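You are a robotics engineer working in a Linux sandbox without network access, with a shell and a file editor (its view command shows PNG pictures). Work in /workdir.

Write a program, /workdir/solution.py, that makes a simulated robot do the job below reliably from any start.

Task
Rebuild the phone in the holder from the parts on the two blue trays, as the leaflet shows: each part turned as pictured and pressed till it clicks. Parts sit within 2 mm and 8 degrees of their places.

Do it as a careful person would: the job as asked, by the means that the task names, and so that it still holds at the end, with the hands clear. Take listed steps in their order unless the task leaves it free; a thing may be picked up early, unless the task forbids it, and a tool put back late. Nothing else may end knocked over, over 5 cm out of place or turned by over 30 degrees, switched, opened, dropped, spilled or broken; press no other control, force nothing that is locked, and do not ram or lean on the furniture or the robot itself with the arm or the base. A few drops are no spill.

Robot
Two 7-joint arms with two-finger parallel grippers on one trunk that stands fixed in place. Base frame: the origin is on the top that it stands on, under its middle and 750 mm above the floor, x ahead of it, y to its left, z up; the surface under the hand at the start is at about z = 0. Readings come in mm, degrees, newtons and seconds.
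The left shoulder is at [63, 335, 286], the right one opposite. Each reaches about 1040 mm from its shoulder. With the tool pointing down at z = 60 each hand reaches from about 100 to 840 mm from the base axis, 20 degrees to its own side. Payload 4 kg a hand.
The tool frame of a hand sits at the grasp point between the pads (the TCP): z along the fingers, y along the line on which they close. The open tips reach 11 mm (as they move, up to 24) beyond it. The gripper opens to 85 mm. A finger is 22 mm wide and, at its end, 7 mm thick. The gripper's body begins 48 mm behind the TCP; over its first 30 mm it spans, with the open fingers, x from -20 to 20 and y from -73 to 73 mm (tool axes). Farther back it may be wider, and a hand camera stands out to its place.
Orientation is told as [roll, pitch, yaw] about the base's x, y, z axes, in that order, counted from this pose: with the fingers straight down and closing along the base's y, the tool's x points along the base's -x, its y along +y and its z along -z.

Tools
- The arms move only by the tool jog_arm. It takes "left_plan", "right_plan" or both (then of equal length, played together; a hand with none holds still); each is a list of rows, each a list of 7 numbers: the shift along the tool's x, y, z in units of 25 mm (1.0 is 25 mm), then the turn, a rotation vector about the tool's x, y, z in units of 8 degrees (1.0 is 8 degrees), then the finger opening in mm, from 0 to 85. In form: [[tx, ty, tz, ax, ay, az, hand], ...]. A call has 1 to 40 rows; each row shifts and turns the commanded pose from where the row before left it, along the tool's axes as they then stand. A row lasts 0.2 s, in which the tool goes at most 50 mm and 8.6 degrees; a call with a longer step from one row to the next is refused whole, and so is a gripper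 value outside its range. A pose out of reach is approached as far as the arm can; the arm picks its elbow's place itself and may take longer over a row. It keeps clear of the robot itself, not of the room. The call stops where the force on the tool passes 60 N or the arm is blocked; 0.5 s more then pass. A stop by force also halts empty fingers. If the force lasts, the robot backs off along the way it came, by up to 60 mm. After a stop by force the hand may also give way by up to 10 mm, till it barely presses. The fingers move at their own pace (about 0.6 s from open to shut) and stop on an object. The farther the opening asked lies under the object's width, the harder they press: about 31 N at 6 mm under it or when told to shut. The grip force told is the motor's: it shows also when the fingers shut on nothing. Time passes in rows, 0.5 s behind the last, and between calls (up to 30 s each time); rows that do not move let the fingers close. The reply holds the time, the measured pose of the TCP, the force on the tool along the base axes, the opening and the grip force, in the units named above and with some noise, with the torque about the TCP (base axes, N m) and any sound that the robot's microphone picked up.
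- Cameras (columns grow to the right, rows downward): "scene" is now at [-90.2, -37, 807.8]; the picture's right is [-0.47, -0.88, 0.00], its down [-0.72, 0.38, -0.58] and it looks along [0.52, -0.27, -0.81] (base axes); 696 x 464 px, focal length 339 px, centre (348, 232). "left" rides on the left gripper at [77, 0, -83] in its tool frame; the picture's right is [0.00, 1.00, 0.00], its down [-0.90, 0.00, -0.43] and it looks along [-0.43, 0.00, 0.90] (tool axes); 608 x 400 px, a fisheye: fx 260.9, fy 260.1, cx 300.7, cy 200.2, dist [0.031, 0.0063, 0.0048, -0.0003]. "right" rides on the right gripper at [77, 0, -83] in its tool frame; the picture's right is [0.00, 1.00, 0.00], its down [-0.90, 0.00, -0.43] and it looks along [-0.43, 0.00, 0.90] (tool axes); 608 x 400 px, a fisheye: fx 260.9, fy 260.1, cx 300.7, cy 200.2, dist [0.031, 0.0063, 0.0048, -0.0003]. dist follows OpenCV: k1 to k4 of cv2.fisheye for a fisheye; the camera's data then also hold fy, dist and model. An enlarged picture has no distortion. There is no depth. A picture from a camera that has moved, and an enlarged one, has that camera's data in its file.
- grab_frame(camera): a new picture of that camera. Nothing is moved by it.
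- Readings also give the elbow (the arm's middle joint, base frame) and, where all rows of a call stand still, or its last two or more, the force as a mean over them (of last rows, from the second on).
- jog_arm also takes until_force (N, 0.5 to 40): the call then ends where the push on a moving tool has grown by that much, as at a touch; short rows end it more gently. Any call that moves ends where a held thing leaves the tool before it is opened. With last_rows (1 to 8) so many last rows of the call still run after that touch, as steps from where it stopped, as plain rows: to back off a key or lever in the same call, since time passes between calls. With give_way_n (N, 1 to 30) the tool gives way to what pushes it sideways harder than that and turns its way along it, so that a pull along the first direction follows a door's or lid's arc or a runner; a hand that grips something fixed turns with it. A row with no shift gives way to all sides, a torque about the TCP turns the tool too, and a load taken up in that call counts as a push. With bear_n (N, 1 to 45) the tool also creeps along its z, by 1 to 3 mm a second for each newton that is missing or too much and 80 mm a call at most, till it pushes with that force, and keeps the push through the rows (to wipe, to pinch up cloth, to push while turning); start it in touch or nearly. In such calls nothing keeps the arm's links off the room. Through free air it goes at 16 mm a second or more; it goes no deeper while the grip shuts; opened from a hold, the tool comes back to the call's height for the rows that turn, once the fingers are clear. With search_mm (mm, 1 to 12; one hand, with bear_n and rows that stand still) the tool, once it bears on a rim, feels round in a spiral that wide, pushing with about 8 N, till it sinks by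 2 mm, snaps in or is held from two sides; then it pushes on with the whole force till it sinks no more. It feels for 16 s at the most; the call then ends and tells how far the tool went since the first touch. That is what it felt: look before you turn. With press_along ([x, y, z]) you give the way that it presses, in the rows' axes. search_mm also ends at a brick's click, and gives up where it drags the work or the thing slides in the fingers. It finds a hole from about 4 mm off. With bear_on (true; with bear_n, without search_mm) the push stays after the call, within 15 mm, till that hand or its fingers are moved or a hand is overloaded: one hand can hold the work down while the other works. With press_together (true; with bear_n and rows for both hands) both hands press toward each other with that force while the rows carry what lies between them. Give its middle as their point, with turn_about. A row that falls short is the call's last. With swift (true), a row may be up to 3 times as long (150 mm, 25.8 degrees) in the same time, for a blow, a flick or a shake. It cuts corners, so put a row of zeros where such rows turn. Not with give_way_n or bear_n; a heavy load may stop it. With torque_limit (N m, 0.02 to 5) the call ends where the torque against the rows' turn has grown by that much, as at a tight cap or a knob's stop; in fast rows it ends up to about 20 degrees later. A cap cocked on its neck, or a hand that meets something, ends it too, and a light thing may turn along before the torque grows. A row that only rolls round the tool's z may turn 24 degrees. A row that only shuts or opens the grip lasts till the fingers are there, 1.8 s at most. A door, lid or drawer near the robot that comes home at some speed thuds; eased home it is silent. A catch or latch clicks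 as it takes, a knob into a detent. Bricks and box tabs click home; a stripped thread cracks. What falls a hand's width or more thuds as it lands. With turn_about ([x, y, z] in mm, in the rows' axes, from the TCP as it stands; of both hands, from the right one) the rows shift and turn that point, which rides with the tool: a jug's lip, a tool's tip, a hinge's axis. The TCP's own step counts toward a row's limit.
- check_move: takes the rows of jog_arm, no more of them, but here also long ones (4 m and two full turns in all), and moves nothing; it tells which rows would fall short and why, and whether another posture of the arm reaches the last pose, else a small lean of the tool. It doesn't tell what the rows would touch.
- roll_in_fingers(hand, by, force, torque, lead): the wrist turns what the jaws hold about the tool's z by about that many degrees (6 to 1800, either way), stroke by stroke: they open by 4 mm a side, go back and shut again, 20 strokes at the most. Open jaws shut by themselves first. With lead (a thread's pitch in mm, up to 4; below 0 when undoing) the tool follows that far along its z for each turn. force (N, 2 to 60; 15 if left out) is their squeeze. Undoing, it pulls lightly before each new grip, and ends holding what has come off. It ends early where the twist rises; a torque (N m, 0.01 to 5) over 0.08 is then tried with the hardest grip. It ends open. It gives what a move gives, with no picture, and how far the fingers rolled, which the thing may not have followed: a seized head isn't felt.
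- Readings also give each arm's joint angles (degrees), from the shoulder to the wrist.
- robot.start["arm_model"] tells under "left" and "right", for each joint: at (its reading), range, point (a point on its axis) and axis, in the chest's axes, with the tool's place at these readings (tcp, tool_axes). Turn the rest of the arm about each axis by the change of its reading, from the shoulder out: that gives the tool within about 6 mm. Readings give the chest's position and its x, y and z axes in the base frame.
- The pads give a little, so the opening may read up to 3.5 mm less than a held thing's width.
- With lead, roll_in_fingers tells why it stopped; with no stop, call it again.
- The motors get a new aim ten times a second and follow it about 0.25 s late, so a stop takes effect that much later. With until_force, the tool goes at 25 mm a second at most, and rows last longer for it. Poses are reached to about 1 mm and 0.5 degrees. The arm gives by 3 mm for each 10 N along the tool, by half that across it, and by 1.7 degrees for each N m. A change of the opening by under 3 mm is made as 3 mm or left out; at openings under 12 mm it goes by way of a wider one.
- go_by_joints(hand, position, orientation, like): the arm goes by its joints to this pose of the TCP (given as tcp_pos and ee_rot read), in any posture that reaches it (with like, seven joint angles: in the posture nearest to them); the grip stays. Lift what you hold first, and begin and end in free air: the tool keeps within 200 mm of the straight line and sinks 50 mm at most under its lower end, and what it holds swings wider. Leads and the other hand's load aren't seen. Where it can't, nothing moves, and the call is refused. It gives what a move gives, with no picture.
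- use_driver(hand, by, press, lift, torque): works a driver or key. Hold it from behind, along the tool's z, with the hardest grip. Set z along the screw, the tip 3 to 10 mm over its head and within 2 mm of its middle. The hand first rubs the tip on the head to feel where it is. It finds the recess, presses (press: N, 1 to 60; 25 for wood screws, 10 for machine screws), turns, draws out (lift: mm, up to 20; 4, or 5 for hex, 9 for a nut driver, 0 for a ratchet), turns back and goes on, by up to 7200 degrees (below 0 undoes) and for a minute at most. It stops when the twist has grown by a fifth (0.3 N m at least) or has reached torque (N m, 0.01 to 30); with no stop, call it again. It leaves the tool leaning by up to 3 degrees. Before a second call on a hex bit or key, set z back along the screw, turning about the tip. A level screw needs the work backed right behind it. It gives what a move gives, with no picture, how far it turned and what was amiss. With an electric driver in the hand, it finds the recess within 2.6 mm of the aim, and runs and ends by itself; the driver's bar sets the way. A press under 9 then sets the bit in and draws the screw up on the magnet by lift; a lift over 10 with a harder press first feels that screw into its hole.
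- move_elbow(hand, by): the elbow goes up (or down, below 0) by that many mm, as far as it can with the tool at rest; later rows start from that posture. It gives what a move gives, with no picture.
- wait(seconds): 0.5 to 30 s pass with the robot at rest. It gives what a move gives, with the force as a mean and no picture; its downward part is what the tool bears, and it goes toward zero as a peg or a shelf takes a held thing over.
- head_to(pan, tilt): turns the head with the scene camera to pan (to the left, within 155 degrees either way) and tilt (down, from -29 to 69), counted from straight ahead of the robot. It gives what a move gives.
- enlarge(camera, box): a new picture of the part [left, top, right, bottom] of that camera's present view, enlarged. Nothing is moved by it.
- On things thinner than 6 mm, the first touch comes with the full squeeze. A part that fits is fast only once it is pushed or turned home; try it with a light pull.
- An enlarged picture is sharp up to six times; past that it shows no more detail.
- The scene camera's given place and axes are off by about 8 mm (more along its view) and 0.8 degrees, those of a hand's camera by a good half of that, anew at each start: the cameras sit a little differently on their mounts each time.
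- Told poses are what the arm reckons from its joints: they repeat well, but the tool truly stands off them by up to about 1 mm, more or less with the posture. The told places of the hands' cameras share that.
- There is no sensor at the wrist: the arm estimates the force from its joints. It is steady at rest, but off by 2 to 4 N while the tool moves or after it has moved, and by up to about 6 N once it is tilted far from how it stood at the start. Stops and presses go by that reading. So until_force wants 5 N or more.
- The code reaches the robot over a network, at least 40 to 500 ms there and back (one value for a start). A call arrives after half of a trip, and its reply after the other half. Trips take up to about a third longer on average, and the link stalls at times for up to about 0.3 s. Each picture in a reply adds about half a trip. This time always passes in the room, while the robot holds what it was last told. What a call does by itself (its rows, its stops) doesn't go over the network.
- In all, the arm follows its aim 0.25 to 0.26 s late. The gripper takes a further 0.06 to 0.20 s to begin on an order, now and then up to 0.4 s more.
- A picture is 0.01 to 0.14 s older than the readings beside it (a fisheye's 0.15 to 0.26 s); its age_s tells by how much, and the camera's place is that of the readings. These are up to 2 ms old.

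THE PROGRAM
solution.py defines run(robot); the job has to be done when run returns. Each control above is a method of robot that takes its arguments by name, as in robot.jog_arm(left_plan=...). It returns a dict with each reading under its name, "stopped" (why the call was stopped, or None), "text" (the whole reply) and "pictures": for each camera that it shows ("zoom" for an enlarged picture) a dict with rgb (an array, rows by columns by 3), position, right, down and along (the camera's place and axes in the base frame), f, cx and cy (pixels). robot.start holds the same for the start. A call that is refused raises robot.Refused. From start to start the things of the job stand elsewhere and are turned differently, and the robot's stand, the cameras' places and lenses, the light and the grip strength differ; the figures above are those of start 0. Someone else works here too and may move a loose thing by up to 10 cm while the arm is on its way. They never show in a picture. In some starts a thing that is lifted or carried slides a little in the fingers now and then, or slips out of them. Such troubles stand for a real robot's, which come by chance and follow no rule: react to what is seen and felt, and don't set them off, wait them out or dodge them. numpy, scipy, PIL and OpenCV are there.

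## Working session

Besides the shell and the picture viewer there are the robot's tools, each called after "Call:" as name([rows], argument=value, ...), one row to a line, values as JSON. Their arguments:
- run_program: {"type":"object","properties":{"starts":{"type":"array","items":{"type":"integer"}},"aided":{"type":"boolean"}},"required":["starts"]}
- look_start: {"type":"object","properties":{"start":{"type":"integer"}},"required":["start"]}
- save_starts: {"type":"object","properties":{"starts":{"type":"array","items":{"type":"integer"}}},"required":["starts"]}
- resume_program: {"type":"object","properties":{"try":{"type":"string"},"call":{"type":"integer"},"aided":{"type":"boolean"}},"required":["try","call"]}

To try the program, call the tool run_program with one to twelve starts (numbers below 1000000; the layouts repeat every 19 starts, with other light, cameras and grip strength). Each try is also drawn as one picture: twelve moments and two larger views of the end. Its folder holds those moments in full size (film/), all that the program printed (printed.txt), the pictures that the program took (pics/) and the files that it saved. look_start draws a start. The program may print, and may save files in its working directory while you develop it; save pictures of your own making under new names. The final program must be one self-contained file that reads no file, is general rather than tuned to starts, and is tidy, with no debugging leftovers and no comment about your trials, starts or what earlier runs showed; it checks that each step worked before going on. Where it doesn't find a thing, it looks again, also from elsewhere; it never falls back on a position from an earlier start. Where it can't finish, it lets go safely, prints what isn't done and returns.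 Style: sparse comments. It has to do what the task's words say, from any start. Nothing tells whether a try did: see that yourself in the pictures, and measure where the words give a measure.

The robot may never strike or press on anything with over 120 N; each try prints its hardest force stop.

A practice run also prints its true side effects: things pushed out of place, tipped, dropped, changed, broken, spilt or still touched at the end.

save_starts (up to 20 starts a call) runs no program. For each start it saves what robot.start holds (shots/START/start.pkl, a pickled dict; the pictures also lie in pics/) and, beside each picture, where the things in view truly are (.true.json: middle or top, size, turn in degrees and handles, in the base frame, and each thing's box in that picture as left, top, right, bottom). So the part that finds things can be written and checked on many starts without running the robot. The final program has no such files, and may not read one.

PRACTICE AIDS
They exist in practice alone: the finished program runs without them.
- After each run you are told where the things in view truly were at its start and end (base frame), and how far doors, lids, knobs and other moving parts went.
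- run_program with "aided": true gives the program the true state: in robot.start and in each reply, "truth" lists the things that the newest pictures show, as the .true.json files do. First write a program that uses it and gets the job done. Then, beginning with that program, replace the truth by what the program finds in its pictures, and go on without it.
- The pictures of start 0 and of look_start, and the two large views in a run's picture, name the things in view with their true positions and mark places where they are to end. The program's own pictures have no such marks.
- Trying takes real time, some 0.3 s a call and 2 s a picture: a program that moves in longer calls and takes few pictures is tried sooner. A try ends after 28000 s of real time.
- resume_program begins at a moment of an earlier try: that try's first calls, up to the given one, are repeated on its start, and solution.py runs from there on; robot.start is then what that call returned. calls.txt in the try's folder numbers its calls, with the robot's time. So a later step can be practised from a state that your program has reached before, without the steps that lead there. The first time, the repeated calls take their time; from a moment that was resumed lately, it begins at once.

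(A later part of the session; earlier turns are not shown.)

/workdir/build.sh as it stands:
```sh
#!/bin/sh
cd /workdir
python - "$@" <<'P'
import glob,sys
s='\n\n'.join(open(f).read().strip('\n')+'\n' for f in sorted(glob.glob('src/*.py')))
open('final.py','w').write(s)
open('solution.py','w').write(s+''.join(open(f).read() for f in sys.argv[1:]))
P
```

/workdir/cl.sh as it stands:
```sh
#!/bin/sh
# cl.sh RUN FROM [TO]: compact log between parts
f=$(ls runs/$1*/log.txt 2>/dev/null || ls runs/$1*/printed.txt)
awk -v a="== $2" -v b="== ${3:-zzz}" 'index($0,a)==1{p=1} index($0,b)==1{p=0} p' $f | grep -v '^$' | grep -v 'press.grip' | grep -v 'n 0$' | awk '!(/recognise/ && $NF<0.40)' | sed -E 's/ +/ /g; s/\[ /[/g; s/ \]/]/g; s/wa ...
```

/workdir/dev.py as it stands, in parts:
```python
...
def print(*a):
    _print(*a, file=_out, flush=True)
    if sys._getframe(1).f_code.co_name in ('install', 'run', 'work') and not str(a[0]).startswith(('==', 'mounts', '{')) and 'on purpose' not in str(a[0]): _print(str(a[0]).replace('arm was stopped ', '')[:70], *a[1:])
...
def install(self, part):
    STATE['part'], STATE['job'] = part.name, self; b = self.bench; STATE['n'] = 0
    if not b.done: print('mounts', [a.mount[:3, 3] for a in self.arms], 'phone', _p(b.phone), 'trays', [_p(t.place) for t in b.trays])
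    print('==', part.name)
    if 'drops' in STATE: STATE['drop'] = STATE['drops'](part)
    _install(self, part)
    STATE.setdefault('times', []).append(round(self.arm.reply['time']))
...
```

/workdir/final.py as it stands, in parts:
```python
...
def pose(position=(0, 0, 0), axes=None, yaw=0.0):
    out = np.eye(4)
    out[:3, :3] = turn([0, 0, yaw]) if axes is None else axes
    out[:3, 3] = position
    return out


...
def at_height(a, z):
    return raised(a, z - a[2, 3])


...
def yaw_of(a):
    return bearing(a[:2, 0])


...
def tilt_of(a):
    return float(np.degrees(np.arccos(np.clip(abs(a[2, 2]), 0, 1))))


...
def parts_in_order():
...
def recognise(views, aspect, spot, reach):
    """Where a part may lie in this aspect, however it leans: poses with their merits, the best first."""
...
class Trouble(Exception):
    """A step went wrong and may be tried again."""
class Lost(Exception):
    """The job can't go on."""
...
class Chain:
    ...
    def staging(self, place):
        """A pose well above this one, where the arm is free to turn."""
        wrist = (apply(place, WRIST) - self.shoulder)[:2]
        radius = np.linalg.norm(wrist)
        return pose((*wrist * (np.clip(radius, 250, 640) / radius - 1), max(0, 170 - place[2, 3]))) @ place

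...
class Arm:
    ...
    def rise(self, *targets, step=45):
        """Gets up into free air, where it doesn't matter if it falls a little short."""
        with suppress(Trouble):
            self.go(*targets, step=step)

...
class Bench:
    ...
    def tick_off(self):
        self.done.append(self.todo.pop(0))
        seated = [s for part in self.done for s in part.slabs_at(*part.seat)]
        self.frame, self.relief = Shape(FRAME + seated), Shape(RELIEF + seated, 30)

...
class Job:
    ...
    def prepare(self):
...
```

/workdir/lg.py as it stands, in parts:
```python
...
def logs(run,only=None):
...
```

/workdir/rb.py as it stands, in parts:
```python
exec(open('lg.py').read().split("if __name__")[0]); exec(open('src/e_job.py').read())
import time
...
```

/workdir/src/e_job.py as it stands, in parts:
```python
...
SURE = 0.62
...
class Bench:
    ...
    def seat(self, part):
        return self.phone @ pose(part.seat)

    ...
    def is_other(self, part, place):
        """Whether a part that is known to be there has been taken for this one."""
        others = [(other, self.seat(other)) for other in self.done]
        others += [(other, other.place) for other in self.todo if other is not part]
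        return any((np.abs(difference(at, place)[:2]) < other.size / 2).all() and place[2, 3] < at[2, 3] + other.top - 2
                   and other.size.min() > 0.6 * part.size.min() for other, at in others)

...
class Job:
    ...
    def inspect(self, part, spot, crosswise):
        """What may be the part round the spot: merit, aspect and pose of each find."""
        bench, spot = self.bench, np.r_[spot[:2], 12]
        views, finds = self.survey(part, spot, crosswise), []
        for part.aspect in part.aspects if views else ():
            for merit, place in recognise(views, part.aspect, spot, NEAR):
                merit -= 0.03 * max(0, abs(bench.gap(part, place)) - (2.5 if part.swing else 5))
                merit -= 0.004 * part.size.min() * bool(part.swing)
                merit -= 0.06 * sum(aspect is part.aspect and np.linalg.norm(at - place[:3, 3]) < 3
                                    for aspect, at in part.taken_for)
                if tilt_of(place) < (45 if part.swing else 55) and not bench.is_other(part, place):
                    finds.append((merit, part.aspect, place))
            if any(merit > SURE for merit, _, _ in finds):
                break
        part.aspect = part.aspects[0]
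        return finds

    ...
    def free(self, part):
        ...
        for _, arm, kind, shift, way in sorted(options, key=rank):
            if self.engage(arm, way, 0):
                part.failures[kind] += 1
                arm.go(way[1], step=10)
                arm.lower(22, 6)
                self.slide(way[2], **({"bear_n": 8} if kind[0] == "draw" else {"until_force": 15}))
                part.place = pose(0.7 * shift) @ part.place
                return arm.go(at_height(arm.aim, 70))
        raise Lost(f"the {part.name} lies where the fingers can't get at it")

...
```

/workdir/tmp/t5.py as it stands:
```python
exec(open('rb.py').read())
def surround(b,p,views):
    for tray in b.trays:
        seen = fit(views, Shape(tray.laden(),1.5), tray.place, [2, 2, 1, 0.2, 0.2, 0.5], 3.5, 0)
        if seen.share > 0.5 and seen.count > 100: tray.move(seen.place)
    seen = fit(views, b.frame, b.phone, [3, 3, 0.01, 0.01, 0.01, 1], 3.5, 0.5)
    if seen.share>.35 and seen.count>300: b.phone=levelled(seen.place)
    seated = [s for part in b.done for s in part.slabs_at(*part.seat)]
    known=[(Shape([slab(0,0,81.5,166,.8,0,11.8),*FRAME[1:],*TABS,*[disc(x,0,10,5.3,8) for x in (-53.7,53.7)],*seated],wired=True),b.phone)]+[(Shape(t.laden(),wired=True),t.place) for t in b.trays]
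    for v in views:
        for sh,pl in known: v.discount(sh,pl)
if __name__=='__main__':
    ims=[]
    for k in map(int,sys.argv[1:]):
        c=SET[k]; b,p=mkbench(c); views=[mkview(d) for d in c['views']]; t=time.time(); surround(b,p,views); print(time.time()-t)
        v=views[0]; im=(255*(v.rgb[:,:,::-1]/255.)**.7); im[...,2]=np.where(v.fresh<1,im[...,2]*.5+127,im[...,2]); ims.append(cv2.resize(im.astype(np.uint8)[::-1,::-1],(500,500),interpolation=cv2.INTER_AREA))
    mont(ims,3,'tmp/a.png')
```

Call:
run_program(starts=[99,105,109,110,96,107])

```text
start 99: the program ran to its end; ended at 653 s after 376 calls; force stops 0; side effects: none; picture: runs/039_start99/film.png
truly, at the start (base frame, mm): rear camera middle [294.0, -108.0, 16.0], turned -92.0 degrees; earpiece middle [292.0, -170.0, 15.0], turned -92.0 degrees; front camera middle [291.0, -230.0, 16.0], turned -92.0 degrees; main board middle [246.0, -467.0, 15.0], turned -66.0 degrees; shield can middle [238.0, -107.0, 14.0], turned -92.0 degrees; charging board middle [235.0, -169.0, 16.0], turned -92.0 degrees; loudspeaker middle [235.0, -229.0, 16.0], turned -92.0 degrees; sim reader middle [182.0, -105.0, 15.0], turned -92.0 degrees; vibration motor middle [181.0, -167.0, 15.0], turned -92.0 degrees; slim battery middle [283.0, -535.0, 16.0], turned -66.0 degrees; flex strip middle [200.0, -571.0, 15.0], turned -66.0 degrees; board cover middle [169.0, -500.0, 15.0], turned -66.0 degrees; port bracket middle [179.0, -227.0, 15.0], turned -92.0 degrees; teal back cover middle [274.0, -627.0, 16.0], turned -66.0 degrees; thumb nut middle [387.0, -4.0, 14.0], turned -90.0 degrees; yellow buffer middle [386.0, 50.0, 12.0], turned -90.0 degrees
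truly, at the end (base frame, mm): rear camera middle [351.0, -336.0, 20.0], turned -90.0 degrees; earpiece middle [351.0, -356.0, 19.0], turned -90.0 degrees; front camera middle [351.0, -369.0, 20.0], turned -90.0 degrees; main board middle [327.0, -350.0, 19.0], turned -91.0 degrees; shield can middle [332.0, -340.0, 21.0], turned -89.0 degrees; charging board middle [246.0, -340.0, 20.0], turned -90.0 degrees; loudspeaker middle [248.0, -366.0, 20.0], turned -90.0 degrees; sim reader middle [296.0, -328.0, 19.0], turned -90.0 degrees; vibration motor middle [267.0, -328.0, 19.0], turned -89.0 degrees; slim battery middle [284.0, -356.0, 20.0], turned -90.0 degrees; port bracket middle [251.0, -340.0, 22.0], turned -89.0 degrees; teal back cover middle [298.0, -350.0, 22.0], turned -90.0 degrees; press leaflet middle [557.0, 280.0, 133.0], turned -90.0 degrees; yellow buffer middle [386.0, 50.0, 12.0], turned -90.0 degrees; thumb nut middle [387.0, -4.0, 14.0], turned -90.0 degrees; blue pressure plate middle [308.0, 160.0, 14.0], turned -88.0 degrees
The phone is rebuilt.
times [82, 120, 157, 196, 234, 277, 317, 369, 408, 457, 515, 552, 604, 648]

start 105: the program ran to its end; ended at 949 s after 407 calls; force stops 0; side effects: none; picture: runs/039_start105/film.png
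truly, at the start (base frame, mm): rear camera middle [254.0, -113.0, 16.0], turned -96.0 degrees; earpiece middle [248.0, -174.0, 15.0], turned -96.0 degrees; front camera middle [242.0, -234.0, 16.0], turned -96.0 degrees; main board middle [239.0, -518.0, 15.0], turned -89.0 degrees; shield can middle [199.0, -107.0, 14.0], turned -96.0 degrees; charging board middle [191.0, -169.0, 16.0], turned -96.0 degrees; loudspeaker middle [187.0, -228.0, 16.0], turned -96.0 degrees; sim reader middle [143.0, -102.0, 15.0], turned -96.0 degrees; vibration motor middle [137.0, -163.0, 15.0], turned -96.0 degrees; slim battery middle [246.0, -595.0, 16.0], turned -89.0 degrees; flex strip middle [156.0, -597.0, 15.0], turned -89.0 degrees; board cover middle [155.0, -520.0, 15.0], turned -89.0 degrees; port bracket middle [131.0, -223.0, 15.0], turned -96.0 degrees; teal back cover middle [204.0, -677.0, 16.0], turned -89.0 degrees; phone leaflet middle [548.0, -417.0, 133.0], turned -96.0 degrees; thumb nut middle [386.0, -4.0, 14.0], turned -90.0 degrees
truly, at the end (base frame, mm): rear camera middle [351.0, -336.0, 20.0], turned -90.0 degrees; earpiece middle [351.0, -357.0, 19.0], turned -90.0 degrees; front camera middle [351.0, -369.0, 20.0], turned -91.0 degrees; main board middle [326.0, -350.0, 19.0], turned -90.0 degrees; shield can middle [332.0, -340.0, 21.0], turned -92.0 degrees; charging board middle [246.0, -340.0, 20.0], turned -90.0 degrees; loudspeaker middle [248.0, -366.0, 20.0], turned -90.0 degrees; sim reader middle [295.0, -328.0, 19.0], turned -90.0 degrees; vibration motor middle [267.0, -329.0, 19.0], turned -90.0 degrees; slim battery middle [283.0, -357.0, 20.0], turned -89.0 degrees; flex strip middle [353.0, -208.0, 2.0], turned 176.0 degrees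; board cover middle [155.0, -520.0, 15.0], turned -89.0 degrees; port bracket middle [131.0, -223.0, 15.0], turned -96.0 degrees; teal back cover middle [204.0, -677.0, 16.0], turned -89.0 degrees; press leaflet middle [557.0, 280.0, 133.0], turned -90.0 degrees; yellow buffer middle [386.0, 50.0, 12.0], turned -90.0 degrees
main board: the right arm didn't arrive (stopped in row 8 (right hand)
Stopped: the flex strip lies where the fingers can't get at it. Not fi
times [84, 134, 170, 296, 334, 381, 430, 481, 525, 589]

start 109: the program ran to its end; ended at 646 s after 374 calls; force stops 0; side effects: none; picture: runs/039_start109/film.png
truly, at the start (base frame, mm): rear camera middle [368.0, -89.0, 16.0], turned -92.0 degrees; earpiece middle [365.0, -151.0, 15.0], turned -92.0 degrees; front camera middle [362.0, -211.0, 16.0], turned -92.0 degrees; main board middle [237.0, -498.0, 15.0], turned -76.0 degrees; shield can middle [312.0, -87.0, 14.0], turned -92.0 degrees; charging board middle [307.0, -149.0, 16.0], turned -92.0 degrees; loudspeaker middle [306.0, -209.0, 16.0], turned -92.0 degrees; sim reader middle [256.0, -84.0, 15.0], turned -92.0 degrees; vibration motor middle [253.0, -146.0, 15.0], turned -92.0 degrees; slim battery middle [262.0, -571.0, 16.0], turned -76.0 degrees; flex strip middle [175.0, -593.0, 15.0], turned -76.0 degrees; board cover middle [156.0, -519.0, 15.0], turned -76.0 degrees; port bracket middle [251.0, -206.0, 15.0], turned -92.0 degrees; teal back cover middle [239.0, -660.0, 16.0], turned -76.0 degrees; thumb nut middle [386.0, -4.0, 14.0], turned -90.0 degrees; thumb nut middle [329.0, -4.0, 14.0], turned -90.0 degrees
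truly, at the end (base frame, mm): rear camera middle [351.0, -336.0, 20.0], turned -90.0 degrees; earpiece middle [351.0, -356.0, 19.0], turned -90.0 degrees; front camera middle [351.0, -369.0, 20.0], turned -90.0 degrees; main board middle [326.0, -350.0, 19.0], turned -90.0 degrees; shield can middle [331.0, -340.0, 21.0], turned -90.0 degrees; charging board middle [246.0, -340.0, 20.0], turned -90.0 degrees; loudspeaker middle [248.0, -366.0, 20.0], turned -90.0 degrees; sim reader middle [295.0, -328.0, 19.0], turned -90.0 degrees; vibration motor middle [267.0, -328.0, 19.0], turned -91.0 degrees; slim battery middle [283.0, -357.0, 20.0], turned -90.0 degrees; port bracket middle [250.0, -340.0, 22.0], turned -89.0 degrees; teal back cover middle [298.0, -350.0, 22.0], turned -90.0 degrees; press leaflet middle [557.0, 280.0, 133.0], turned -90.0 degrees; yellow buffer middle [386.0, 50.0, 12.0], turned -90.0 degrees; thumb nut middle [386.0, -4.0, 14.0], turned -90.0 degrees; yellow buffer middle [329.0, 50.0, 12.0], turned -90.0 degrees
The phone is rebuilt.
times [81, 115, 153, 191, 233, 279, 319, 372, 410, 460, 510, 546, 597, 640]

start 110: the program ran to its end; ended at 654 s after 386 calls; force stops 0; side effects: none; picture: runs/039_start110/film.png
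truly, at the start (base frame, mm): rear camera middle [321.0, -107.0, 16.0], turned -79.0 degrees; earpiece middle [333.0, -168.0, 15.0], turned -79.0 degrees; front camera middle [345.0, -227.0, 16.0], turned -79.0 degrees; main board middle [248.0, -455.0, 15.0], turned -65.0 degrees; shield can middle [266.0, -118.0, 14.0], turned -79.0 degrees; charging board middle [276.0, -179.0, 16.0], turned -79.0 degrees; loudspeaker middle [290.0, -237.0, 16.0], turned -79.0 degrees; sim reader middle [211.0, -128.0, 15.0], turned -79.0 degrees; vibration motor middle [223.0, -189.0, 15.0], turned -79.0 degrees; slim battery middle [286.0, -523.0, 16.0], turned -65.0 degrees; flex strip middle [205.0, -561.0, 15.0], turned -65.0 degrees; board cover middle [172.0, -491.0, 15.0], turned -65.0 degrees; port bracket middle [235.0, -248.0, 15.0], turned -79.0 degrees; teal back cover middle [281.0, -615.0, 16.0], turned -65.0 degrees; phone leaflet middle [567.0, -264.0, 133.0], turned -84.0 degrees; thumb nut middle [386.0, -4.0, 14.0], turned -90.0 degrees
truly, at the end (base frame, mm): rear camera middle [351.0, -337.0, 20.0], turned -90.0 degrees; earpiece middle [351.0, -356.0, 19.0], turned -90.0 degrees; front camera middle [351.0, -370.0, 20.0], turned -90.0 degrees; main board middle [326.0, -350.0, 19.0], turned -90.0 degrees; shield can middle [331.0, -340.0, 21.0], turned -89.0 degrees; charging board middle [246.0, -340.0, 20.0], turned -90.0 degrees; loudspeaker middle [248.0, -366.0, 20.0], turned -90.0 degrees; sim reader middle [295.0, -328.0, 19.0], turned -90.0 degrees; vibration motor middle [267.0, -328.0, 19.0], turned -90.0 degrees; slim battery middle [283.0, -357.0, 20.0], turned -90.0 degrees; flex strip middle [283.0, -346.0, 21.0], turned -90.0 degrees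; board cover middle [326.0, -350.0, 22.0], turned -90.0 degrees; port bracket middle [250.0, -340.0, 22.0], turned -89.0 degrees; teal back cover middle [298.0, -350.0, 22.0], turned -90.0 degrees; press leaflet middle [557.0, 280.0, 133.0], turned -90.0 degrees; yellow buffer middle [386.0, 50.0, 12.0], turned -90.0 degrees
The phone is rebuilt.
times [84, 119, 157, 194, 233, 282, 320, 358, 395, 449, 505, 544, 602, 649]

start 96: the program ran to its end; ended at 709 s after 382 calls; force stops 0; side effects: none; picture: runs/039_start96/film.png
truly, at the start (base frame, mm): rear camera middle [364.0, 342.0, 16.0], turned -96.0 degrees; earpiece middle [357.0, 281.0, 15.0], turned -96.0 degrees; front camera middle [351.0, 221.0, 16.0], turned -96.0 degrees; main board middle [235.0, -56.0, 15.0], turned -102.0 degrees; shield can middle [308.0, 349.0, 14.0], turned -96.0 degrees; charging board middle [300.0, 287.0, 16.0], turned -96.0 degrees; loudspeaker middle [295.0, 227.0, 16.0], turned -96.0 degrees; sim reader middle [253.0, 355.0, 15.0], turned -96.0 degrees; vibration motor middle [246.0, 293.0, 15.0], turned -96.0 degrees; slim battery middle [225.0, -132.0, 16.0], turned -102.0 degrees; flex strip middle [137.0, -113.0, 15.0], turned -102.0 degrees; board cover middle [153.0, -38.0, 15.0], turned -102.0 degrees; port bracket middle [239.0, 233.0, 15.0], turned -96.0 degrees; teal back cover middle [165.0, -202.0, 16.0], turned -102.0 degrees; phone leaflet middle [554.0, 46.0, 133.0], turned -80.0 degrees; thumb nut middle [386.0, 446.0, 14.0], turned -90.0 degrees
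truly, at the end (base frame, mm): rear camera middle [351.0, 114.0, 20.0], turned -90.0 degrees; earpiece middle [351.0, 94.0, 19.0], turned -90.0 degrees; front camera middle [351.0, 81.0, 20.0], turned -90.0 degrees; main board middle [326.0, 100.0, 19.0], turned -89.0 degrees; shield can middle [331.0, 110.0, 21.0], turned -89.0 degrees; charging board middle [246.0, 110.0, 20.0], turned -89.0 degrees; loudspeaker middle [248.0, 84.0, 20.0], turned -90.0 degrees; sim reader middle [295.0, 122.0, 19.0], turned -90.0 degrees; vibration motor middle [267.0, 122.0, 19.0], turned -92.0 degrees; slim battery middle [283.0, 94.0, 20.0], turned -90.0 degrees; flex strip middle [283.0, 104.0, 21.0], turned -90.0 degrees; board cover middle [326.0, 100.0, 22.0], turned -90.0 degrees; port bracket middle [250.0, 110.0, 22.0], turned -91.0 degrees; teal back cover middle [298.0, 100.0, 22.0], turned -90.0 degrees; press leaflet middle [556.0, 730.0, 133.0], turned -90.0 degrees; phone leaflet middle [554.0, 46.0, 133.0], turned -80.0 degrees
The phone is rebuilt.
times [91, 132, 176, 231, 282, 321, 361, 408, 448, 493, 548, 596, 645, 702]

start 107: the program ran to its end; ended at 577 s after 367 calls; force stops 0; side effects: none; picture: runs/039_start107/film.png
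truly, at the start (base frame, mm): rear camera middle [251.0, 223.0, 16.0], turned -91.0 degrees; earpiece middle [249.0, 161.0, 15.0], turned -91.0 degrees; front camera middle [248.0, 101.0, 16.0], turned -91.0 degrees; main board middle [340.0, -140.0, 15.0], turned -88.0 degrees; shield can middle [195.0, 224.0, 14.0], turned -91.0 degrees; charging board middle [192.0, 162.0, 16.0], turned -91.0 degrees; loudspeaker middle [192.0, 102.0, 16.0], turned -91.0 degrees; sim reader middle [139.0, 226.0, 15.0], turned -91.0 degrees; vibration motor middle [137.0, 164.0, 15.0], turned -91.0 degrees; slim battery middle [349.0, -217.0, 16.0], turned -88.0 degrees; flex strip middle [259.0, -220.0, 15.0], turned -88.0 degrees; board cover middle [256.0, -143.0, 15.0], turned -88.0 degrees; port bracket middle [136.0, 104.0, 15.0], turned -91.0 degrees; teal back cover middle [308.0, -300.0, 16.0], turned -88.0 degrees; phone leaflet middle [563.0, -72.0, 133.0], turned -83.0 degrees; large blue kitting tray middle [301.0, -222.0, 9.0], turned -88.0 degrees
truly, at the end (base frame, mm): rear camera middle [351.0, 14.0, 20.0], turned -90.0 degrees; earpiece middle [351.0, -6.0, 19.0], turned -91.0 degrees; front camera middle [351.0, -19.0, 20.0], turned -90.0 degrees; main board middle [326.0, 0.0, 19.0], turned -90.0 degrees; shield can middle [331.0, 10.0, 21.0], turned -91.0 degrees; charging board middle [246.0, 10.0, 20.0], turned -90.0 degrees; loudspeaker middle [248.0, -16.0, 20.0], turned -89.0 degrees; sim reader middle [295.0, 22.0, 19.0], turned -90.0 degrees; vibration motor middle [267.0, 22.0, 19.0], turned -90.0 degrees; slim battery middle [284.0, -6.0, 20.0], turned -90.0 degrees; flex strip middle [283.0, 4.0, 21.0], turned -88.0 degrees; board cover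 middle [326.0, 0.0, 22.0], turned -90.0 degrees; port bracket middle [251.0, 10.0, 22.0], turned -90.0 degrees; teal back cover middle [298.0, 0.0, 22.0], turned -90.0 degrees; press leaflet middle [556.0, 630.0, 133.0], turned -90.0 degrees; phone leaflet middle [563.0, -72.0, 133.0], turned -83.0 degrees
The phone is rebuilt.
times [80, 112, 148, 187, 223, 257, 292, 328, 377, 416, 452, 490, 530, 573]
```

```bash
cd /workdir; python sm.py 039_start105; ./cl.sh 039_start105 "main board" "shield can"; ./cl.sh 039_start105 "flex"
```

```text
05 main board: !right row 8 (right hand): the held thing left the tool | v22 0.95 s0 | F[287 -457 3] y-82 t6 | g(r,1,0,10,0,) | g(r,0,0,0,0,D) | SNAP
05 flex strip: v68 0.18 s180 | v70 0.34 s180 | v74 0.19 s180 | v76 0.12 s0 | v78 0.08 s0 | v80 0.08 s180 | v82 0.10 s0 | F[279 -348 24] y-88 t5 | g(r,0,29,-38,0,) | RIGHT108 | v85 0.74 s0 | F[353 -209 -3] y-4 t0 | g
== main board
 grasp ('right', 0, 0, 0, 0, True, 'main board') ov 1.25 [-38. 21. 11. 139. -12. 21. -120.] 0.2s
 v20 locate d [0.18 0.9 0.05 -0.4 0.1 0.75] z 13.05 s0.85 n 914
180 r take.lower tips [238.33 -518.2 4.69] w 59.2 0.1 STOP 
 v21 take d [-0.01 0.12 0.72 -0.07 -0. 0.27] z 12.97 s0.81 n 914
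185 r take.grip tips [238.74 -518.6 10.78] w 52.0 19.1 
188 r lay.go tips [297.76 -443.37 28.5] w 48.8 0.8 STOP ['stopped in row 8 (right hand): the held thing left the tool']
main board: the right arm didn't arrive (stopped in row 8 (right hand): the held thing left the tool); trying again
189 r let_go.grip tips [297.9 -443.37 29.39] w 53.6 0.0 
 not located [297.45 -443.37 30.55] yaw -89.6 tilt 0.0
SEARCH
 v22 survey d [2.78 -0.67 -1.01 0. -0.11 -0.14] z -1.01 s0.63 n 187
 v22 ph d [0.06 0.02 -0.13 0.22 -0.25 -0.07] z -0.84 s0.56 n 1475
 INSPECT [297.45 -443.37] v22 0.95 s0 [287. -457. 3.] t6 | 0.18 s0 [282. -452. 17.] t19 | 0.09 s0 [298. -481. 9.] t21 19.1s
 FOUND s0 [286.56 -456.53 3.23] yaw -81.7 tilt 6.5
 grasp ('right', 1, 0, 10, 0, False, 'main board') ov 2.82 [-31. 22. 0. 135. -4. 27. 133.] 4.8s
241 r take.lower tips [286.07 -453.1 1.28] w 36.4 0.1 STOP 
 v24 take d [-0.5 0.75 0.21 0.66 -0.18 0.03] z 3.31 s0.88 n 914
246 r take.grip tips [286.86 -452.36 1.33] w 32.0 20.1 
254 r lay.lower tips [238.26 -517.83 12.82] w 32.0 19.8 STOP 
255 r lay.grip tips [238.37 -517.9 12.22] w 36.0 0.1 
 grasp ('right', 0, 0, 0, 0, True, 'main board') ov 1.25 [-28. 22. 24. 139. -23. 23. 73.] 0.3s
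 v25 locate d [-0.72 -0.71 0.12 0.29 0.07 0.41] z 13.12 s0.85 n 914
266 r take.lower tips [239.4 -522.2 4.49] w 59.2 0.1 STOP 
 v26 take d [0.17 0.17 0.94 0.34 0.01 0.01] z 12.99 s0.83 n 914
270 r take.grip tips [238.46 -522.56 10.58] w 52.0 20.2 
 v27 lay d [0.06 0.75 1.14 0.44 -0.46 0.15] z 33.09 s0.73 n 810
 v27 ph d [-0.05 0.31 0.39 0.17 0.17 0.] z -0.37 s0.72 n 2220
 v28 lay d [0.05 0.72 1.1 0.51 -0.51 0.16] z 23.45 s0.76 n 810
 v28 ph d [-0.05 0.19 0.21 0.13 0.16 0.] z -0.56 s0.72 n 2259
281 r lay.lower tips [326.84 -350.13 19.38] w 52.0 21.0 STOP 
283 r lay.lower tips [325.84 -350.23 19.38] w 52.0 20.7 STOP 
285 r lay.grip tips [325.83 -350.33 20.19] w 56.0 0.1 
 v29 locate d [-0.02 0.41 0.64 -0.1 0.07 -0.17] z 18.47 s0.78 n 914
 v29 ph d [-0.06 0.29 0.35 0.2 0.22 0.01] z -0.41 s0.67 n 2236
 v29 locate d [-0. 0. 0. -0.01 0.01 -0.] z 18.47 s0.78 n 914
 v29 locate d [0.05 -0.06 0.63 -0.11 0.08 -0.07] z 18.46 s0.78 n 914
 OFF True [0.06 -0.29 -0.07] level -0.77
295 r press.lower tips [326.66 -348.24 19.06] w 0.0 24.7 STOP ['heard: snap']
== flex strip
 grasp ('right', 0, 29, 0, 0, True, 'flex strip') ov 1.00 [-62. 22. 4. 133. -4. 25. 70.] 0.3s
 v63 locate d [0.23 -0.12 -0.2 -0.86 0. 0.94] z 12.80 s0.82 n 402
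598 r take.lower tips [186.56 -596.44 4.63] w 18.8 0.4 STOP 
 v64 take d [0.12 -0.31 0.02 0.39 -0.02 0.02] z 12.26 s0.84 n 402
601 r take.grip tips [185.56 -596.34 12.5] w 12.4 20.6 
 v65 lay d [0.17 -0.11 1.07 0.82 -5.84 0.03] z 33.21 s0.66 n 289
 v65 ph d [-0.03 0.43 0.48 0.4 0.21 -0.04] z -0.24 s0.64 n 788
 v66 lay d [0.25 -0.35 0.82 0.7 -6.36 -0.07] z 26.36 s0.67 n 291
 v66 ph d [-0.01 0.4 0.39 0.4 0.22 0.07] z -0.32 s0.61 n 804
614 r lay.lower tips [313.34 -345.64 22.3] w 12.4 20.7 STOP 
615 r lay.grip tips [313.24 -345.64 22.36] w 16.4 0.0 
 grasp ('left', 0, -29, 0, 0, True, 'flex strip') ov -1.62 [73. 69. -2. 28. 2. 83. -74.] 0.3s
 v67 locate d [0.47 -0.59 -0.25 -0.75 -0.05 -0.56] z 19.63 s0.83 n 402
 v67 ph d [-0.07 -0.04 -0.13 -0.1 0.4 -0.01] z -0.97 s0.59 n 2779
 v67 locate d [0. 0.15 0.44 0.57 0.19 -0.03] z 20.07 s0.85 n 402
 v67 locate d [-0.66 -0.63 -0.39 0.28 6.86 -0.25] z 19.37 s0.39 n 402
 OFF False [0.34 -1.07 -0.17] level -0.83
SEARCH
 v68 survey d [-2.96 -0.6 -0.13 -0.03 -0.01 0.13] z -0.13 s0.91 n 152
 v68 ph d [-0.01 0. -0.32 -0.11 -0.36 0.03] z -1.19 s0.60 n 7890
 INSPECT [283.39 -345.92] v68 0.18 s180 [278. -347. 25.] t12 | 0.18 s180 [284. -347. 27.] t9 | -0.27 s0 [306. -350. 24.] t41 33.4s
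 v70 survey d [0.41 0.19 0.21 -0.01 -0.02 -0.03] z 0.21 s0.92 n 150
 v70 ph d [0.01 -0.01 -0.35 -0.16 -0.4 0.03] z -1.22 s0.59 n 7877
 INSPECT [283.39 -345.92] v70 0.34 s180 [279. -348. 26.] t5 | 0.19 s180 [284. -347. 27.] t9 | 0.09 s90 [301. -380. 27.] t18 31.8s
 v72 find_trays at [192.15 -168.89 0.13] yaw -95.6 tilt 0.0 s0.92
 v73 find_trays at [200.18 -598.78 -0.71] yaw -89.0 tilt 0.3 s0.79
 v74 survey d [-0.12 -1.1 0.04 0.19 -0.37 0.18] z 0.04 s0.63 n 877
 INSPECT [158.15 -596.99] v74 0.19 s180 [151. -595. 17.] t13 | 0.12 s180 [189. -585. 13.] t20 | -0.01 s180 [187. -601. 24.] t26 26.7s
 v76 survey d [-0.74 0.22 0.56 0.02 -0.09 -0.54] z 0.56 s0.82 n 95
 v76 ph d [-0.08 0.32 0.38 0.26 -0. 0.03] z -0.32 s0.59 n 5592
 INSPECT [356.62 -304.29] v76 0.12 s0 [349. -294. 19.] t46 | 0.03 s90 [328. -273. 4.] t23 | -0.03 s180 [356. -319. 28.] t25 27.3s
 v78 survey d [-0.99 -0.46 -0.57 0.21 0.02 -0.03] z -0.57 s0.74 n 358
 v78 survey d [-0.36 -0. -0.13 0. -0.01 -0.01] z -0.13 s1.00 n 15
 v78 ph d [-0.1 0.03 0.07 0.08 0.2 0.03] z -0.77 s0.58 n 4533
 INSPECT [246.43 -304.29] v78 0.08 s0 [260. -287. 9.] t23 | 0.02 s180 [238. -272. 14.] t43 | 0.01 s90 [285. -307. 24.] t35 28.9s
 v80 survey d [-0.22 -0.92 2.38 0.11 -0.14 -0.18] z 2.38 s0.80 n 54
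 v80 ph d [-0.01 -0.05 -0.25 0.05 -0.25 -0.03] z -1.11 s0.62 n 7528
 INSPECT [338.39 -345.92] v80 0.08 s180 [353. -385. 14.] t24 | 0.06 s180 [333. -353. 30.] t24 | 0.01 s180 [314. -332. 25.] t16 28.9s
 v82 survey d [0.58 -0. -0.13 -0. 0.01 -0.02] z -0.13 s0.76 n 38
 v82 survey d [0.55 -0.86 -0.08 0.08 0.02 -0.25] z -0.08 s0.75 n 106
 v82 ph d [0.07 0.07 0.18 0.05 -0.14 -0.] z -0.52 s0.54 n 7696
 INSPECT [310.89 -393.55] v82 0.10 s0 [343. -401. 12.] t35 | 0.02 s180 [334. -358. 27.] t13 | -0.01 s0 [297. -419. 12.] t47 30.9s
 FOUND s180 [278.53 -347.53 24.44] yaw -87.5 tilt 5.0
 grasp ('right', 0, 29, -38, 0, False, 'flex strip') ov 1.29 [-5. 38. -8. 110. 7. 66. -5.] 0.5s
897 r take.lower tips [301.75 -345.44 25.62] w 17.2 0.1 STOP 
 v84 take d [-1.27 -1.61 0.18 0.47 0.12 0.27] z 22.22 s0.37 n 395
902 r take.grip tips [301.41 -346.46 27.75] w 12.0 21.8 
918 r right.lower tips [350.72 -229.35 51.18] w 12.0 21.4 
920 r right.grip tips [350.65 -229.19 51.24] w 20.0 0.0 
 RIGHTED (108) [348.88 -239.82 30.15] [69. 67. 34. 87. 10. 89. -142.] 5.5s
 not located [348.88 -239.82 30.15] yaw 170.1 tilt 0.0
SEARCH
 v85 survey d [1.3 -1.64 -0.42 -0.03 -0.04 -0.19] z -0.42 s0.86 n 175
 v85 ph d [0.02 0.02 -0.13 -0. -0.01 -0.] z -0.85 s0.56 n 255
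 INSPECT [348.88 -239.82] v85 0.74 s0 [353. -209. -3.] t2 | 0.19 s0 [350. -217. 15.] t50 | -0.24 s0 [334. -186. -11.] t17 14.3s
 FOUND s0 [353.02 -208.55 -2.99] yaw -4.2 tilt 0.0
 grasp False [37. 21. 15. 136. -12. 25. -102.] 0.4s
Stopped: the flex strip lies where the fingers can't get at it. Not fitted: flex strip, port bracket, board cover, teal back cover.
943 r let_go.grip tips [308.88 -214.56 72.27] w 85.2 0.1 
times [84, 134, 170, 296, 334, 381, 430, 481, 525, 589]
```

View /workdir/runs/039_start105/film.png

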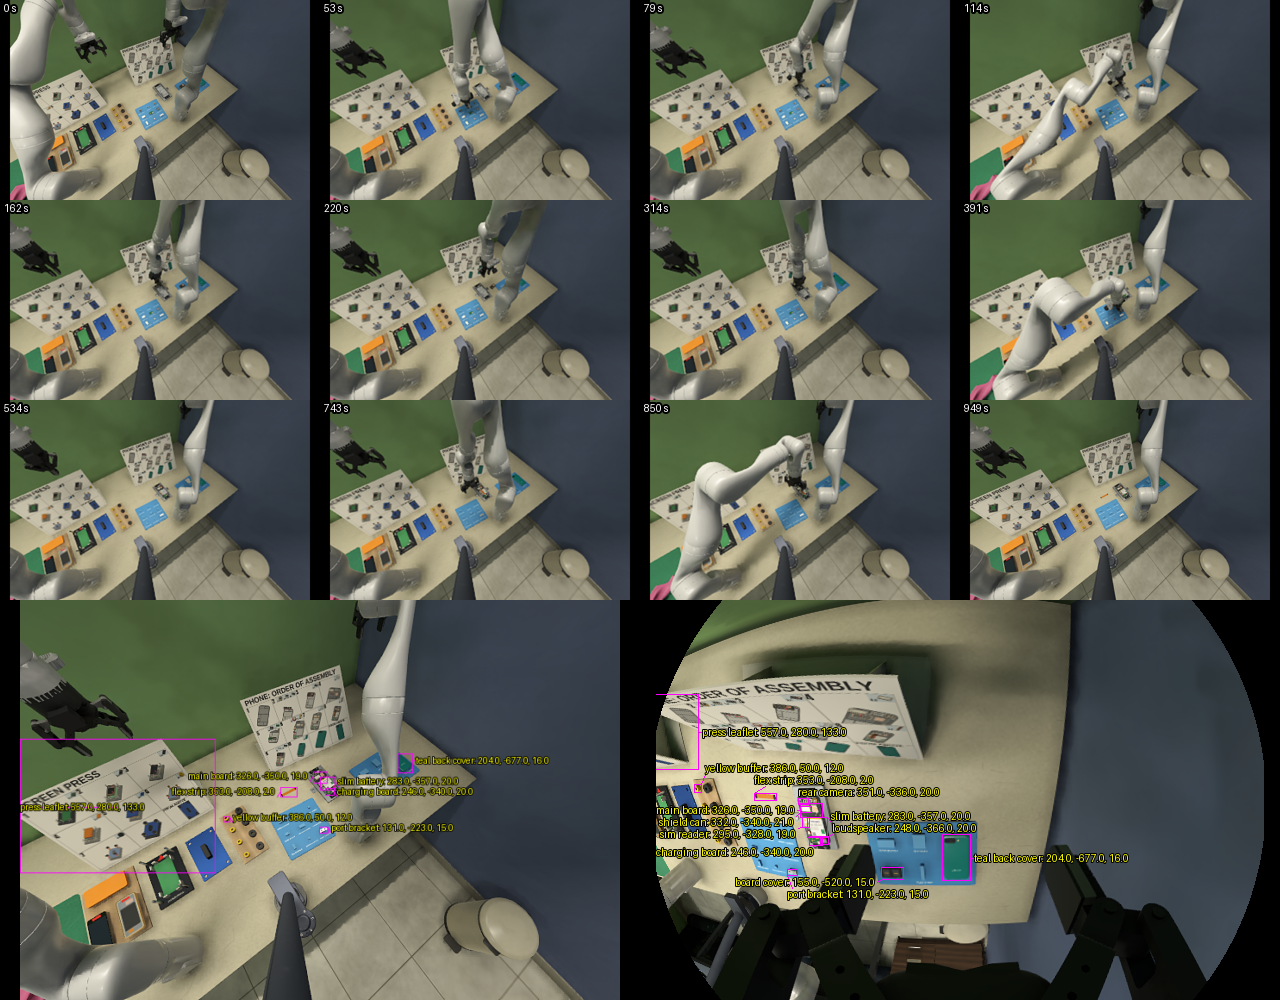

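```bash
cd /workdir; cat lg.py | head -40; python lg.py 039_start105 3 65 66 67 67p 68p 85
```

```text
exec(open('mb.py').read()); exec(open('src/d_arm.py').read())
def logs(run,only=None):
    L=pickle.load(open(glob.glob(f'runs/{run}*')[0]+'/log.pkl','rb')); V=[]
    for i,d in enumerate(L['views']):
        if only is not None and i not in only: V.append(None); continue
        t=d['camera'] if 'camera' in d else nudged(d['told'],d['mount']); v=View(dict(rgb=cv2.imdecode(d['jpg'],1),position=t[:3,3],right=t[:3,0],down=t[:3,1],along=t[:3,2],f=d['focal'][0],cx=d['centre'][0]+.5,cy=d['centre'][1]+.5))
        v.tag,v.tcp,v.width,v.side,v.point=d['tag'],d['tcp'],d['width'],d['side'],d.get('point'); v.screens=[(Shape(fingers(v.width),30),v.tcp@pose((0,0,tip_length(v.width)))@pose(axes=DOWN),.8)]; V.append(v)
    for f in L['fits']:
      if only is None or f['view'] in only: f['scr']=[(Shape(a,30 if len(a)==6 and a[0][2]==22 else 1.0),b,c) for a,b,c in f['screens']]
    return V,L['fits']
def label(im,t): cv2.putText(im,t,(4,14),0,.45,(0,255,255),1,cv2.LINE_AA); return im
if __name__=='__main__' and len(sys.argv)>2 and sys.argv[0]=='lg.py':
    V,F=logs(sys.argv[1],[int(a.rstrip('pf')) for a in sys.argv[3:]]); c=int(sys.argv[2]); s=1500//c; ims=[]
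    for a in sys.argv[3:]:
        i=int(a.rstrip('pf')); v=V[i]; fs=[f for f in F if f['view']==i and (f['who']=='watch_phone')==a.endswith('f')]
        if fs and not a.endswith('p'):
            f=fs[-1] if not any(f['who']=='recognise' for f in fs) else max([f for f in fs if f['who']=='recognise'],key=lambda f:f['share'])
            im=over(v,Shape(f['slabs'],.8),f['place'],s/608,f['scr']) if a.endswith('f') else draw(v,Shape(f['slabs'],.5),f['place'],f['scr'],out=s)
        else: im=np.ascontiguousarray((255*(cv2.resize(v.rgb[::-1,::-1,::-1],(s,s),interpolation=cv2.INTER_AREA)/255.)**.7).astype(np.uint8))
        ims.append(label(im,f'{i} {v.tag}'))
    mont(ims,c,'tmp/a.png')
```

View /workdir/tmp/a.png

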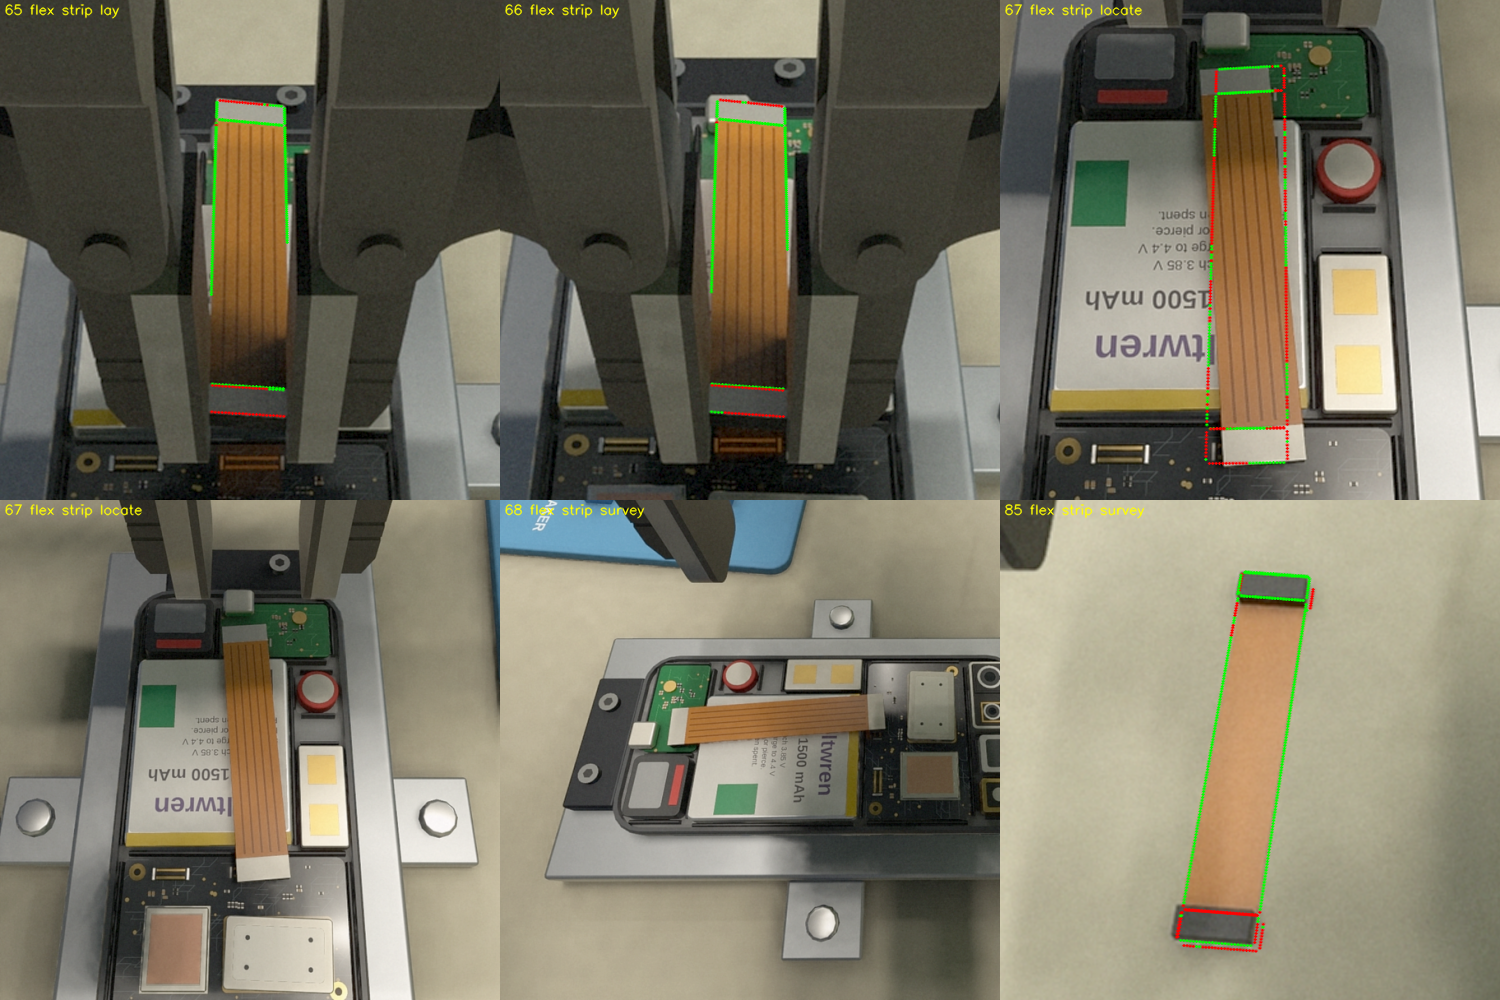

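```bash
cd /workdir; cat > tmp/v1.py <<'E'
import sys
sys.argv=['x']
exec(open('lg.py').read())
V,F=logs('039_start105',[68,69,70,71,85,86])
for f in F:
    if f['who']=='recognise' and f['view'] in (68,70,85): print(f['view'],f['swing'],round(f['share'],2),f['place'][:3,3].round(1),round(yaw_of(f['place']),1),round(tilt_of(f['place']),1))
P={p.name:p for p in parts_in_order()}
part=P['flex strip']
for a in part.aspects:
    for m,pl in recognise(V[85:87],a,np.array([348.9,-239.8,12]),40)[:2]: print(a.swing,round(m,2),pl[:3,3].round(1),round(yaw_of(pl),1),round(tilt_of(pl),1))
E
python tmp/v1.py; cat tmp/t6.py | head -50
```

```text
68 0 0.73 [ 283.3 -345.5   18.7] 94.5 0.3
68 0 0.19 [ 257.2 -344.3    8.8] 12.1 57.9
68 180 0.23 [ 278.3 -347.4   25.4] 89.7 11.6
68 180 0.23 [ 283.7 -347.3   26.7] 91.2 8.8
68 90 0.25 [ 283.2 -351.3   16. ] -174.6 17.5
68 90 0.11 [ 272.2 -352.6   16.9] -169.0 26.9
70 0 0.72 [ 283.4 -345.6   18.6] 94.9 1.2
70 0 0.13 [ 294.3 -339.    -1.3] 161.2 54.0
70 180 0.39 [ 278.5 -347.5   25.7] 92.5 5.0
70 180 0.24 [ 283.8 -347.4   26.5] 91.2 9.2
70 90 0.24 [ 284.2 -351.9   17.7] -175.9 17.4
70 90 0.13 [ 273.1 -352.7   17.1] -168.9 26.7
85 0 0.74 [ 353.  -208.6   -3. ] 175.8 2.4
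85 0 0.2 [ 333.9 -186.1  -11.2] 85.7 17.0
0 0.74 [ 353.  -208.6   -3. ] 175.8 2.5
0 0.2 [ 333.9 -186.1  -11.3] 85.7 17.0
180 0.84 [ 353.  -208.8   -1.3] -4.2 1.0
180 0.17 [ 309.5 -197.    -0.1] 83.9 3.2
90 0.08 [ 357.6 -244.3   13.5] 92.9 31.7
90 0.04 [ 384.3 -214.8   14. ] 90.0 6.3
__name__='x'; exec(open('tmp/t5.py').read())
cv2.setNumThreads(1)
def one(k,sure=9):
    c=SET[k]; b,p=mkbench(c); views=[mkview(d) for d in c['views']]; surround(b,p,views); out=[]; t=time.time()
    for i,a in enumerate(p.aspects):
        p.aspect=a
        for q,pl in recognise(views,a,c['spot'],40):
            s=Sighting(pl,q,0)
            gap=[b.room(apply(s.place,a.sole),p,m) for m in (-1.5,0,1.5)]
            out.append(dict(i=i,place=s.place,q=s.share,g=min(gap,key=abs),other=b.is_other(p,s.place),mid=apply(s.place,[0,0,a.top/2])))
        if out[0]['q']>sure: break
    return out,time.time()-t
if sys.argv[0].endswith('t6.py'):
  part=int(sys.argv[1]); sel=eval(sys.argv[2]); res={}
  for k in sel[part::2]:
    res[k]=one(k,float(sys.argv[3]) if len(sys.argv)>3 else 9); pickle.dump(res,open(f'tmp/r6_{part}.pkl','wb'))
```

```bash
cd /workdir; python - <<'E'
import re
p='src/e_job.py'; s=open(p).read()
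s=s.replace('''        others = [(other, self.seat(other)) for other in self.done]
''','''        if np.linalg.norm((place - self.seat(part))[:2, 3]) < 10:
            return False
        others = [(other, self.seat(other)) for other in self.done]
''')
s=s.replace('''            if any(merit > SURE for merit, _, _ in finds):
                break
''','')
s=s.replace('''                if tilt_of(place) < (45 if part.swing else 55) and not bench.is_other(part, place):
''','''                if tilt_of(place) < (45 if part.swing else 55) and (merit > SURE or not bench.is_other(part, place)):
''')
s=s.replace('''raise Lost(f"the {part.name} lies where''','''raise Trouble(f"the {part.name} lies where''')
open(p,'w').write(s)
E
grep -n "" runs/039_start105/calls.txt | sed -n '325,350p' | cut -c1-150; cat exp.py; cat exp0.py | head -30
```

```text
325:325 594.5 s jog_arm
326:326 597.7 s jog_arm
327:327 598.7 s jog_arm
328:328 598.8 s enlarge
329:329 600.1 s jog_arm
330:330 601.4 s jog_arm
331:331 602.6 s jog_arm
332:332 607.7 s jog_arm
333:333 607.8 s enlarge
334:334 609.7 s jog_arm
335:335 609.9 s enlarge
336:336 611.7 s jog_arm
337:337 613.8 s jog_arm
338:338 614.8 s jog_arm
339:339 616.3 s jog_arm
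340:340 618.2 s jog_arm
341:341 621.5 s jog_arm
342:342 626.0 s jog_arm
343:343 626.2 s enlarge
344:344 630.5 s jog_arm
345:345 630.7 s enlarge
346:346 632.1 s jog_arm
347:347 632.2 s enlarge
348:348 663.3 s jog_arm
349:349 664.6 s jog_arm
350:350 664.9 s enlarge
CYCLES, SKIP = 1, ('slim battery', 'board cover', 'teal back cover', 'port bracket', 'main board', 'earpiece')
FLIP = ('shield can', 'charging board', 'flex strip')
class _Home(Exception): pass
_take0, _lay0 = Job.take, Job.lay
def _take(self, part):
    if self.grasp.direct and not STATE['due']: raise _Home
    return _take0(self, part)
def _lay(self, part, held):
    if not (STATE['due'] and self.grasp.direct): return _lay0(self, part, held)
    STATE['due'] = False; arm, b, rng = self.arm, self.bench, STATE['rng']
    arm.go(raised(arm.aim, CARRY - FOOT), step=10)
    start, end = arm.aim, self.grasp.on(at_height(b.seat(part), CARRY)); way = arm.chain.between(start, end, 0.7, 0.3); good = []
    for k, tool in enumerate(way[25:], 25):
        at = tool @ held; c = at[None, :3, 3]
        under, near = b.ground(c, part, 0.8)[0], b.ground(c, part, 0.3 * part.size.min())[0]
        if near - under > 4.5: good += [k] * int(near - under)
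    k = rng.choice(good) if good else len(way) // 2
    arm.go(way[k], step=15); print('DROPPED at', (arm.tcp @ held)[:3, 3]); arm.grip(arm.width + 8)
    part.place = levelled(way[min(k + 15, len(way) - 1)] @ held)
    raise Trouble('dropped on purpose')
Job.take, Job.lay = _take, _lay
def _work(self):
    STATE['rng'] = np.random.default_rng(int(self.robot.start['pictures']['scene']['rgb'][::7, ::7].sum())); STATE['max'] = 6
    self.prepare()
    for part in list(self.bench.todo):
        for k in range(CYCLES * (part.name not in SKIP)):
            STATE['due'] = True
            if part.name in FLIP:
                STATE['due'] = False; self.locate(part); part.aspect = part.aspects[1]; print('== flip ' + part.name); STATE['part'] = part.name
                if self.plan_fetch(part):
                    part.aspect = part.aspects[0]; held = _take0(self, part); part.aspect = part.aspects[1]
                    with suppress(Trouble): self.right(part, held)
                    self.let_go()
            try: self.install(part); break
            except _Home: print('HOME')
            except (Lost, SystemError) as e: print('LOST', e); _print('LOST', part.name, e); self.let_go(); part.aspect = part.aspects[0]; part.place = raised(part.place, -200); break
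Job.work = _work
_spots0 = Job.spots
def _spots(self, part, last):
    for k, s in enumerate(_spots0(self, part, last)):
        if k < 5: yield s
Job.spots = _spots
import pickle
np.set_printoptions(precision=2,suppress=True,linewidth=200)
LOG=[]
def say(a,tag):
    r=a.reply; extra=[l for l in r['text'].split('\n') if not l.startswith(('time','left','right','chest','head'))]
    print(f"{r['time']:.1f}",tag,a.tcp[:3,3],'aim-tcp',a.aim[:3,3]-a.tcp[:3,3],'F',a.reading('wrist_force'),'w',a.width,a.reading('gripper_force'),extra)
def look(a,X,reach,tag):
    v=a.look(X,reach); LOG.append((tag,v.rgb,v.told,v.focal,v.centre,a.tcp,a.width)); pickle.dump(LOG,open('log.pkl','wb')); return v
```

```bash
cd /workdir; cat > res.py <<'E'

DONE, AT_SEAT = 10, True
def _work(self):
    b = self.bench
    for arm in self.arms:
        if arm.aim[2, 3] < 150: arm.rise(at_height(arm.aim, 70), arm.chain.staging(arm.aim))
    for _ in range(DONE): b.todo[0].place = pose((0, 0, 900)); b.tick_off()
    self.prepare()
    if AT_SEAT: b.todo[0].place = b.seat(b.todo[0])
    while b.todo:
        for arm in self.arms: arm.clicked = False
        self.install(b.todo[0]); b.tick_off()
Job.work = _work
_afresh = Arm.__init__
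def _init(self, robot, side):
    _afresh(self, robot, side); self.opening = max(self.width, 16)
Arm.__init__ = _init
E
./build.sh dev.py res.py
```

```text
(no output)
```

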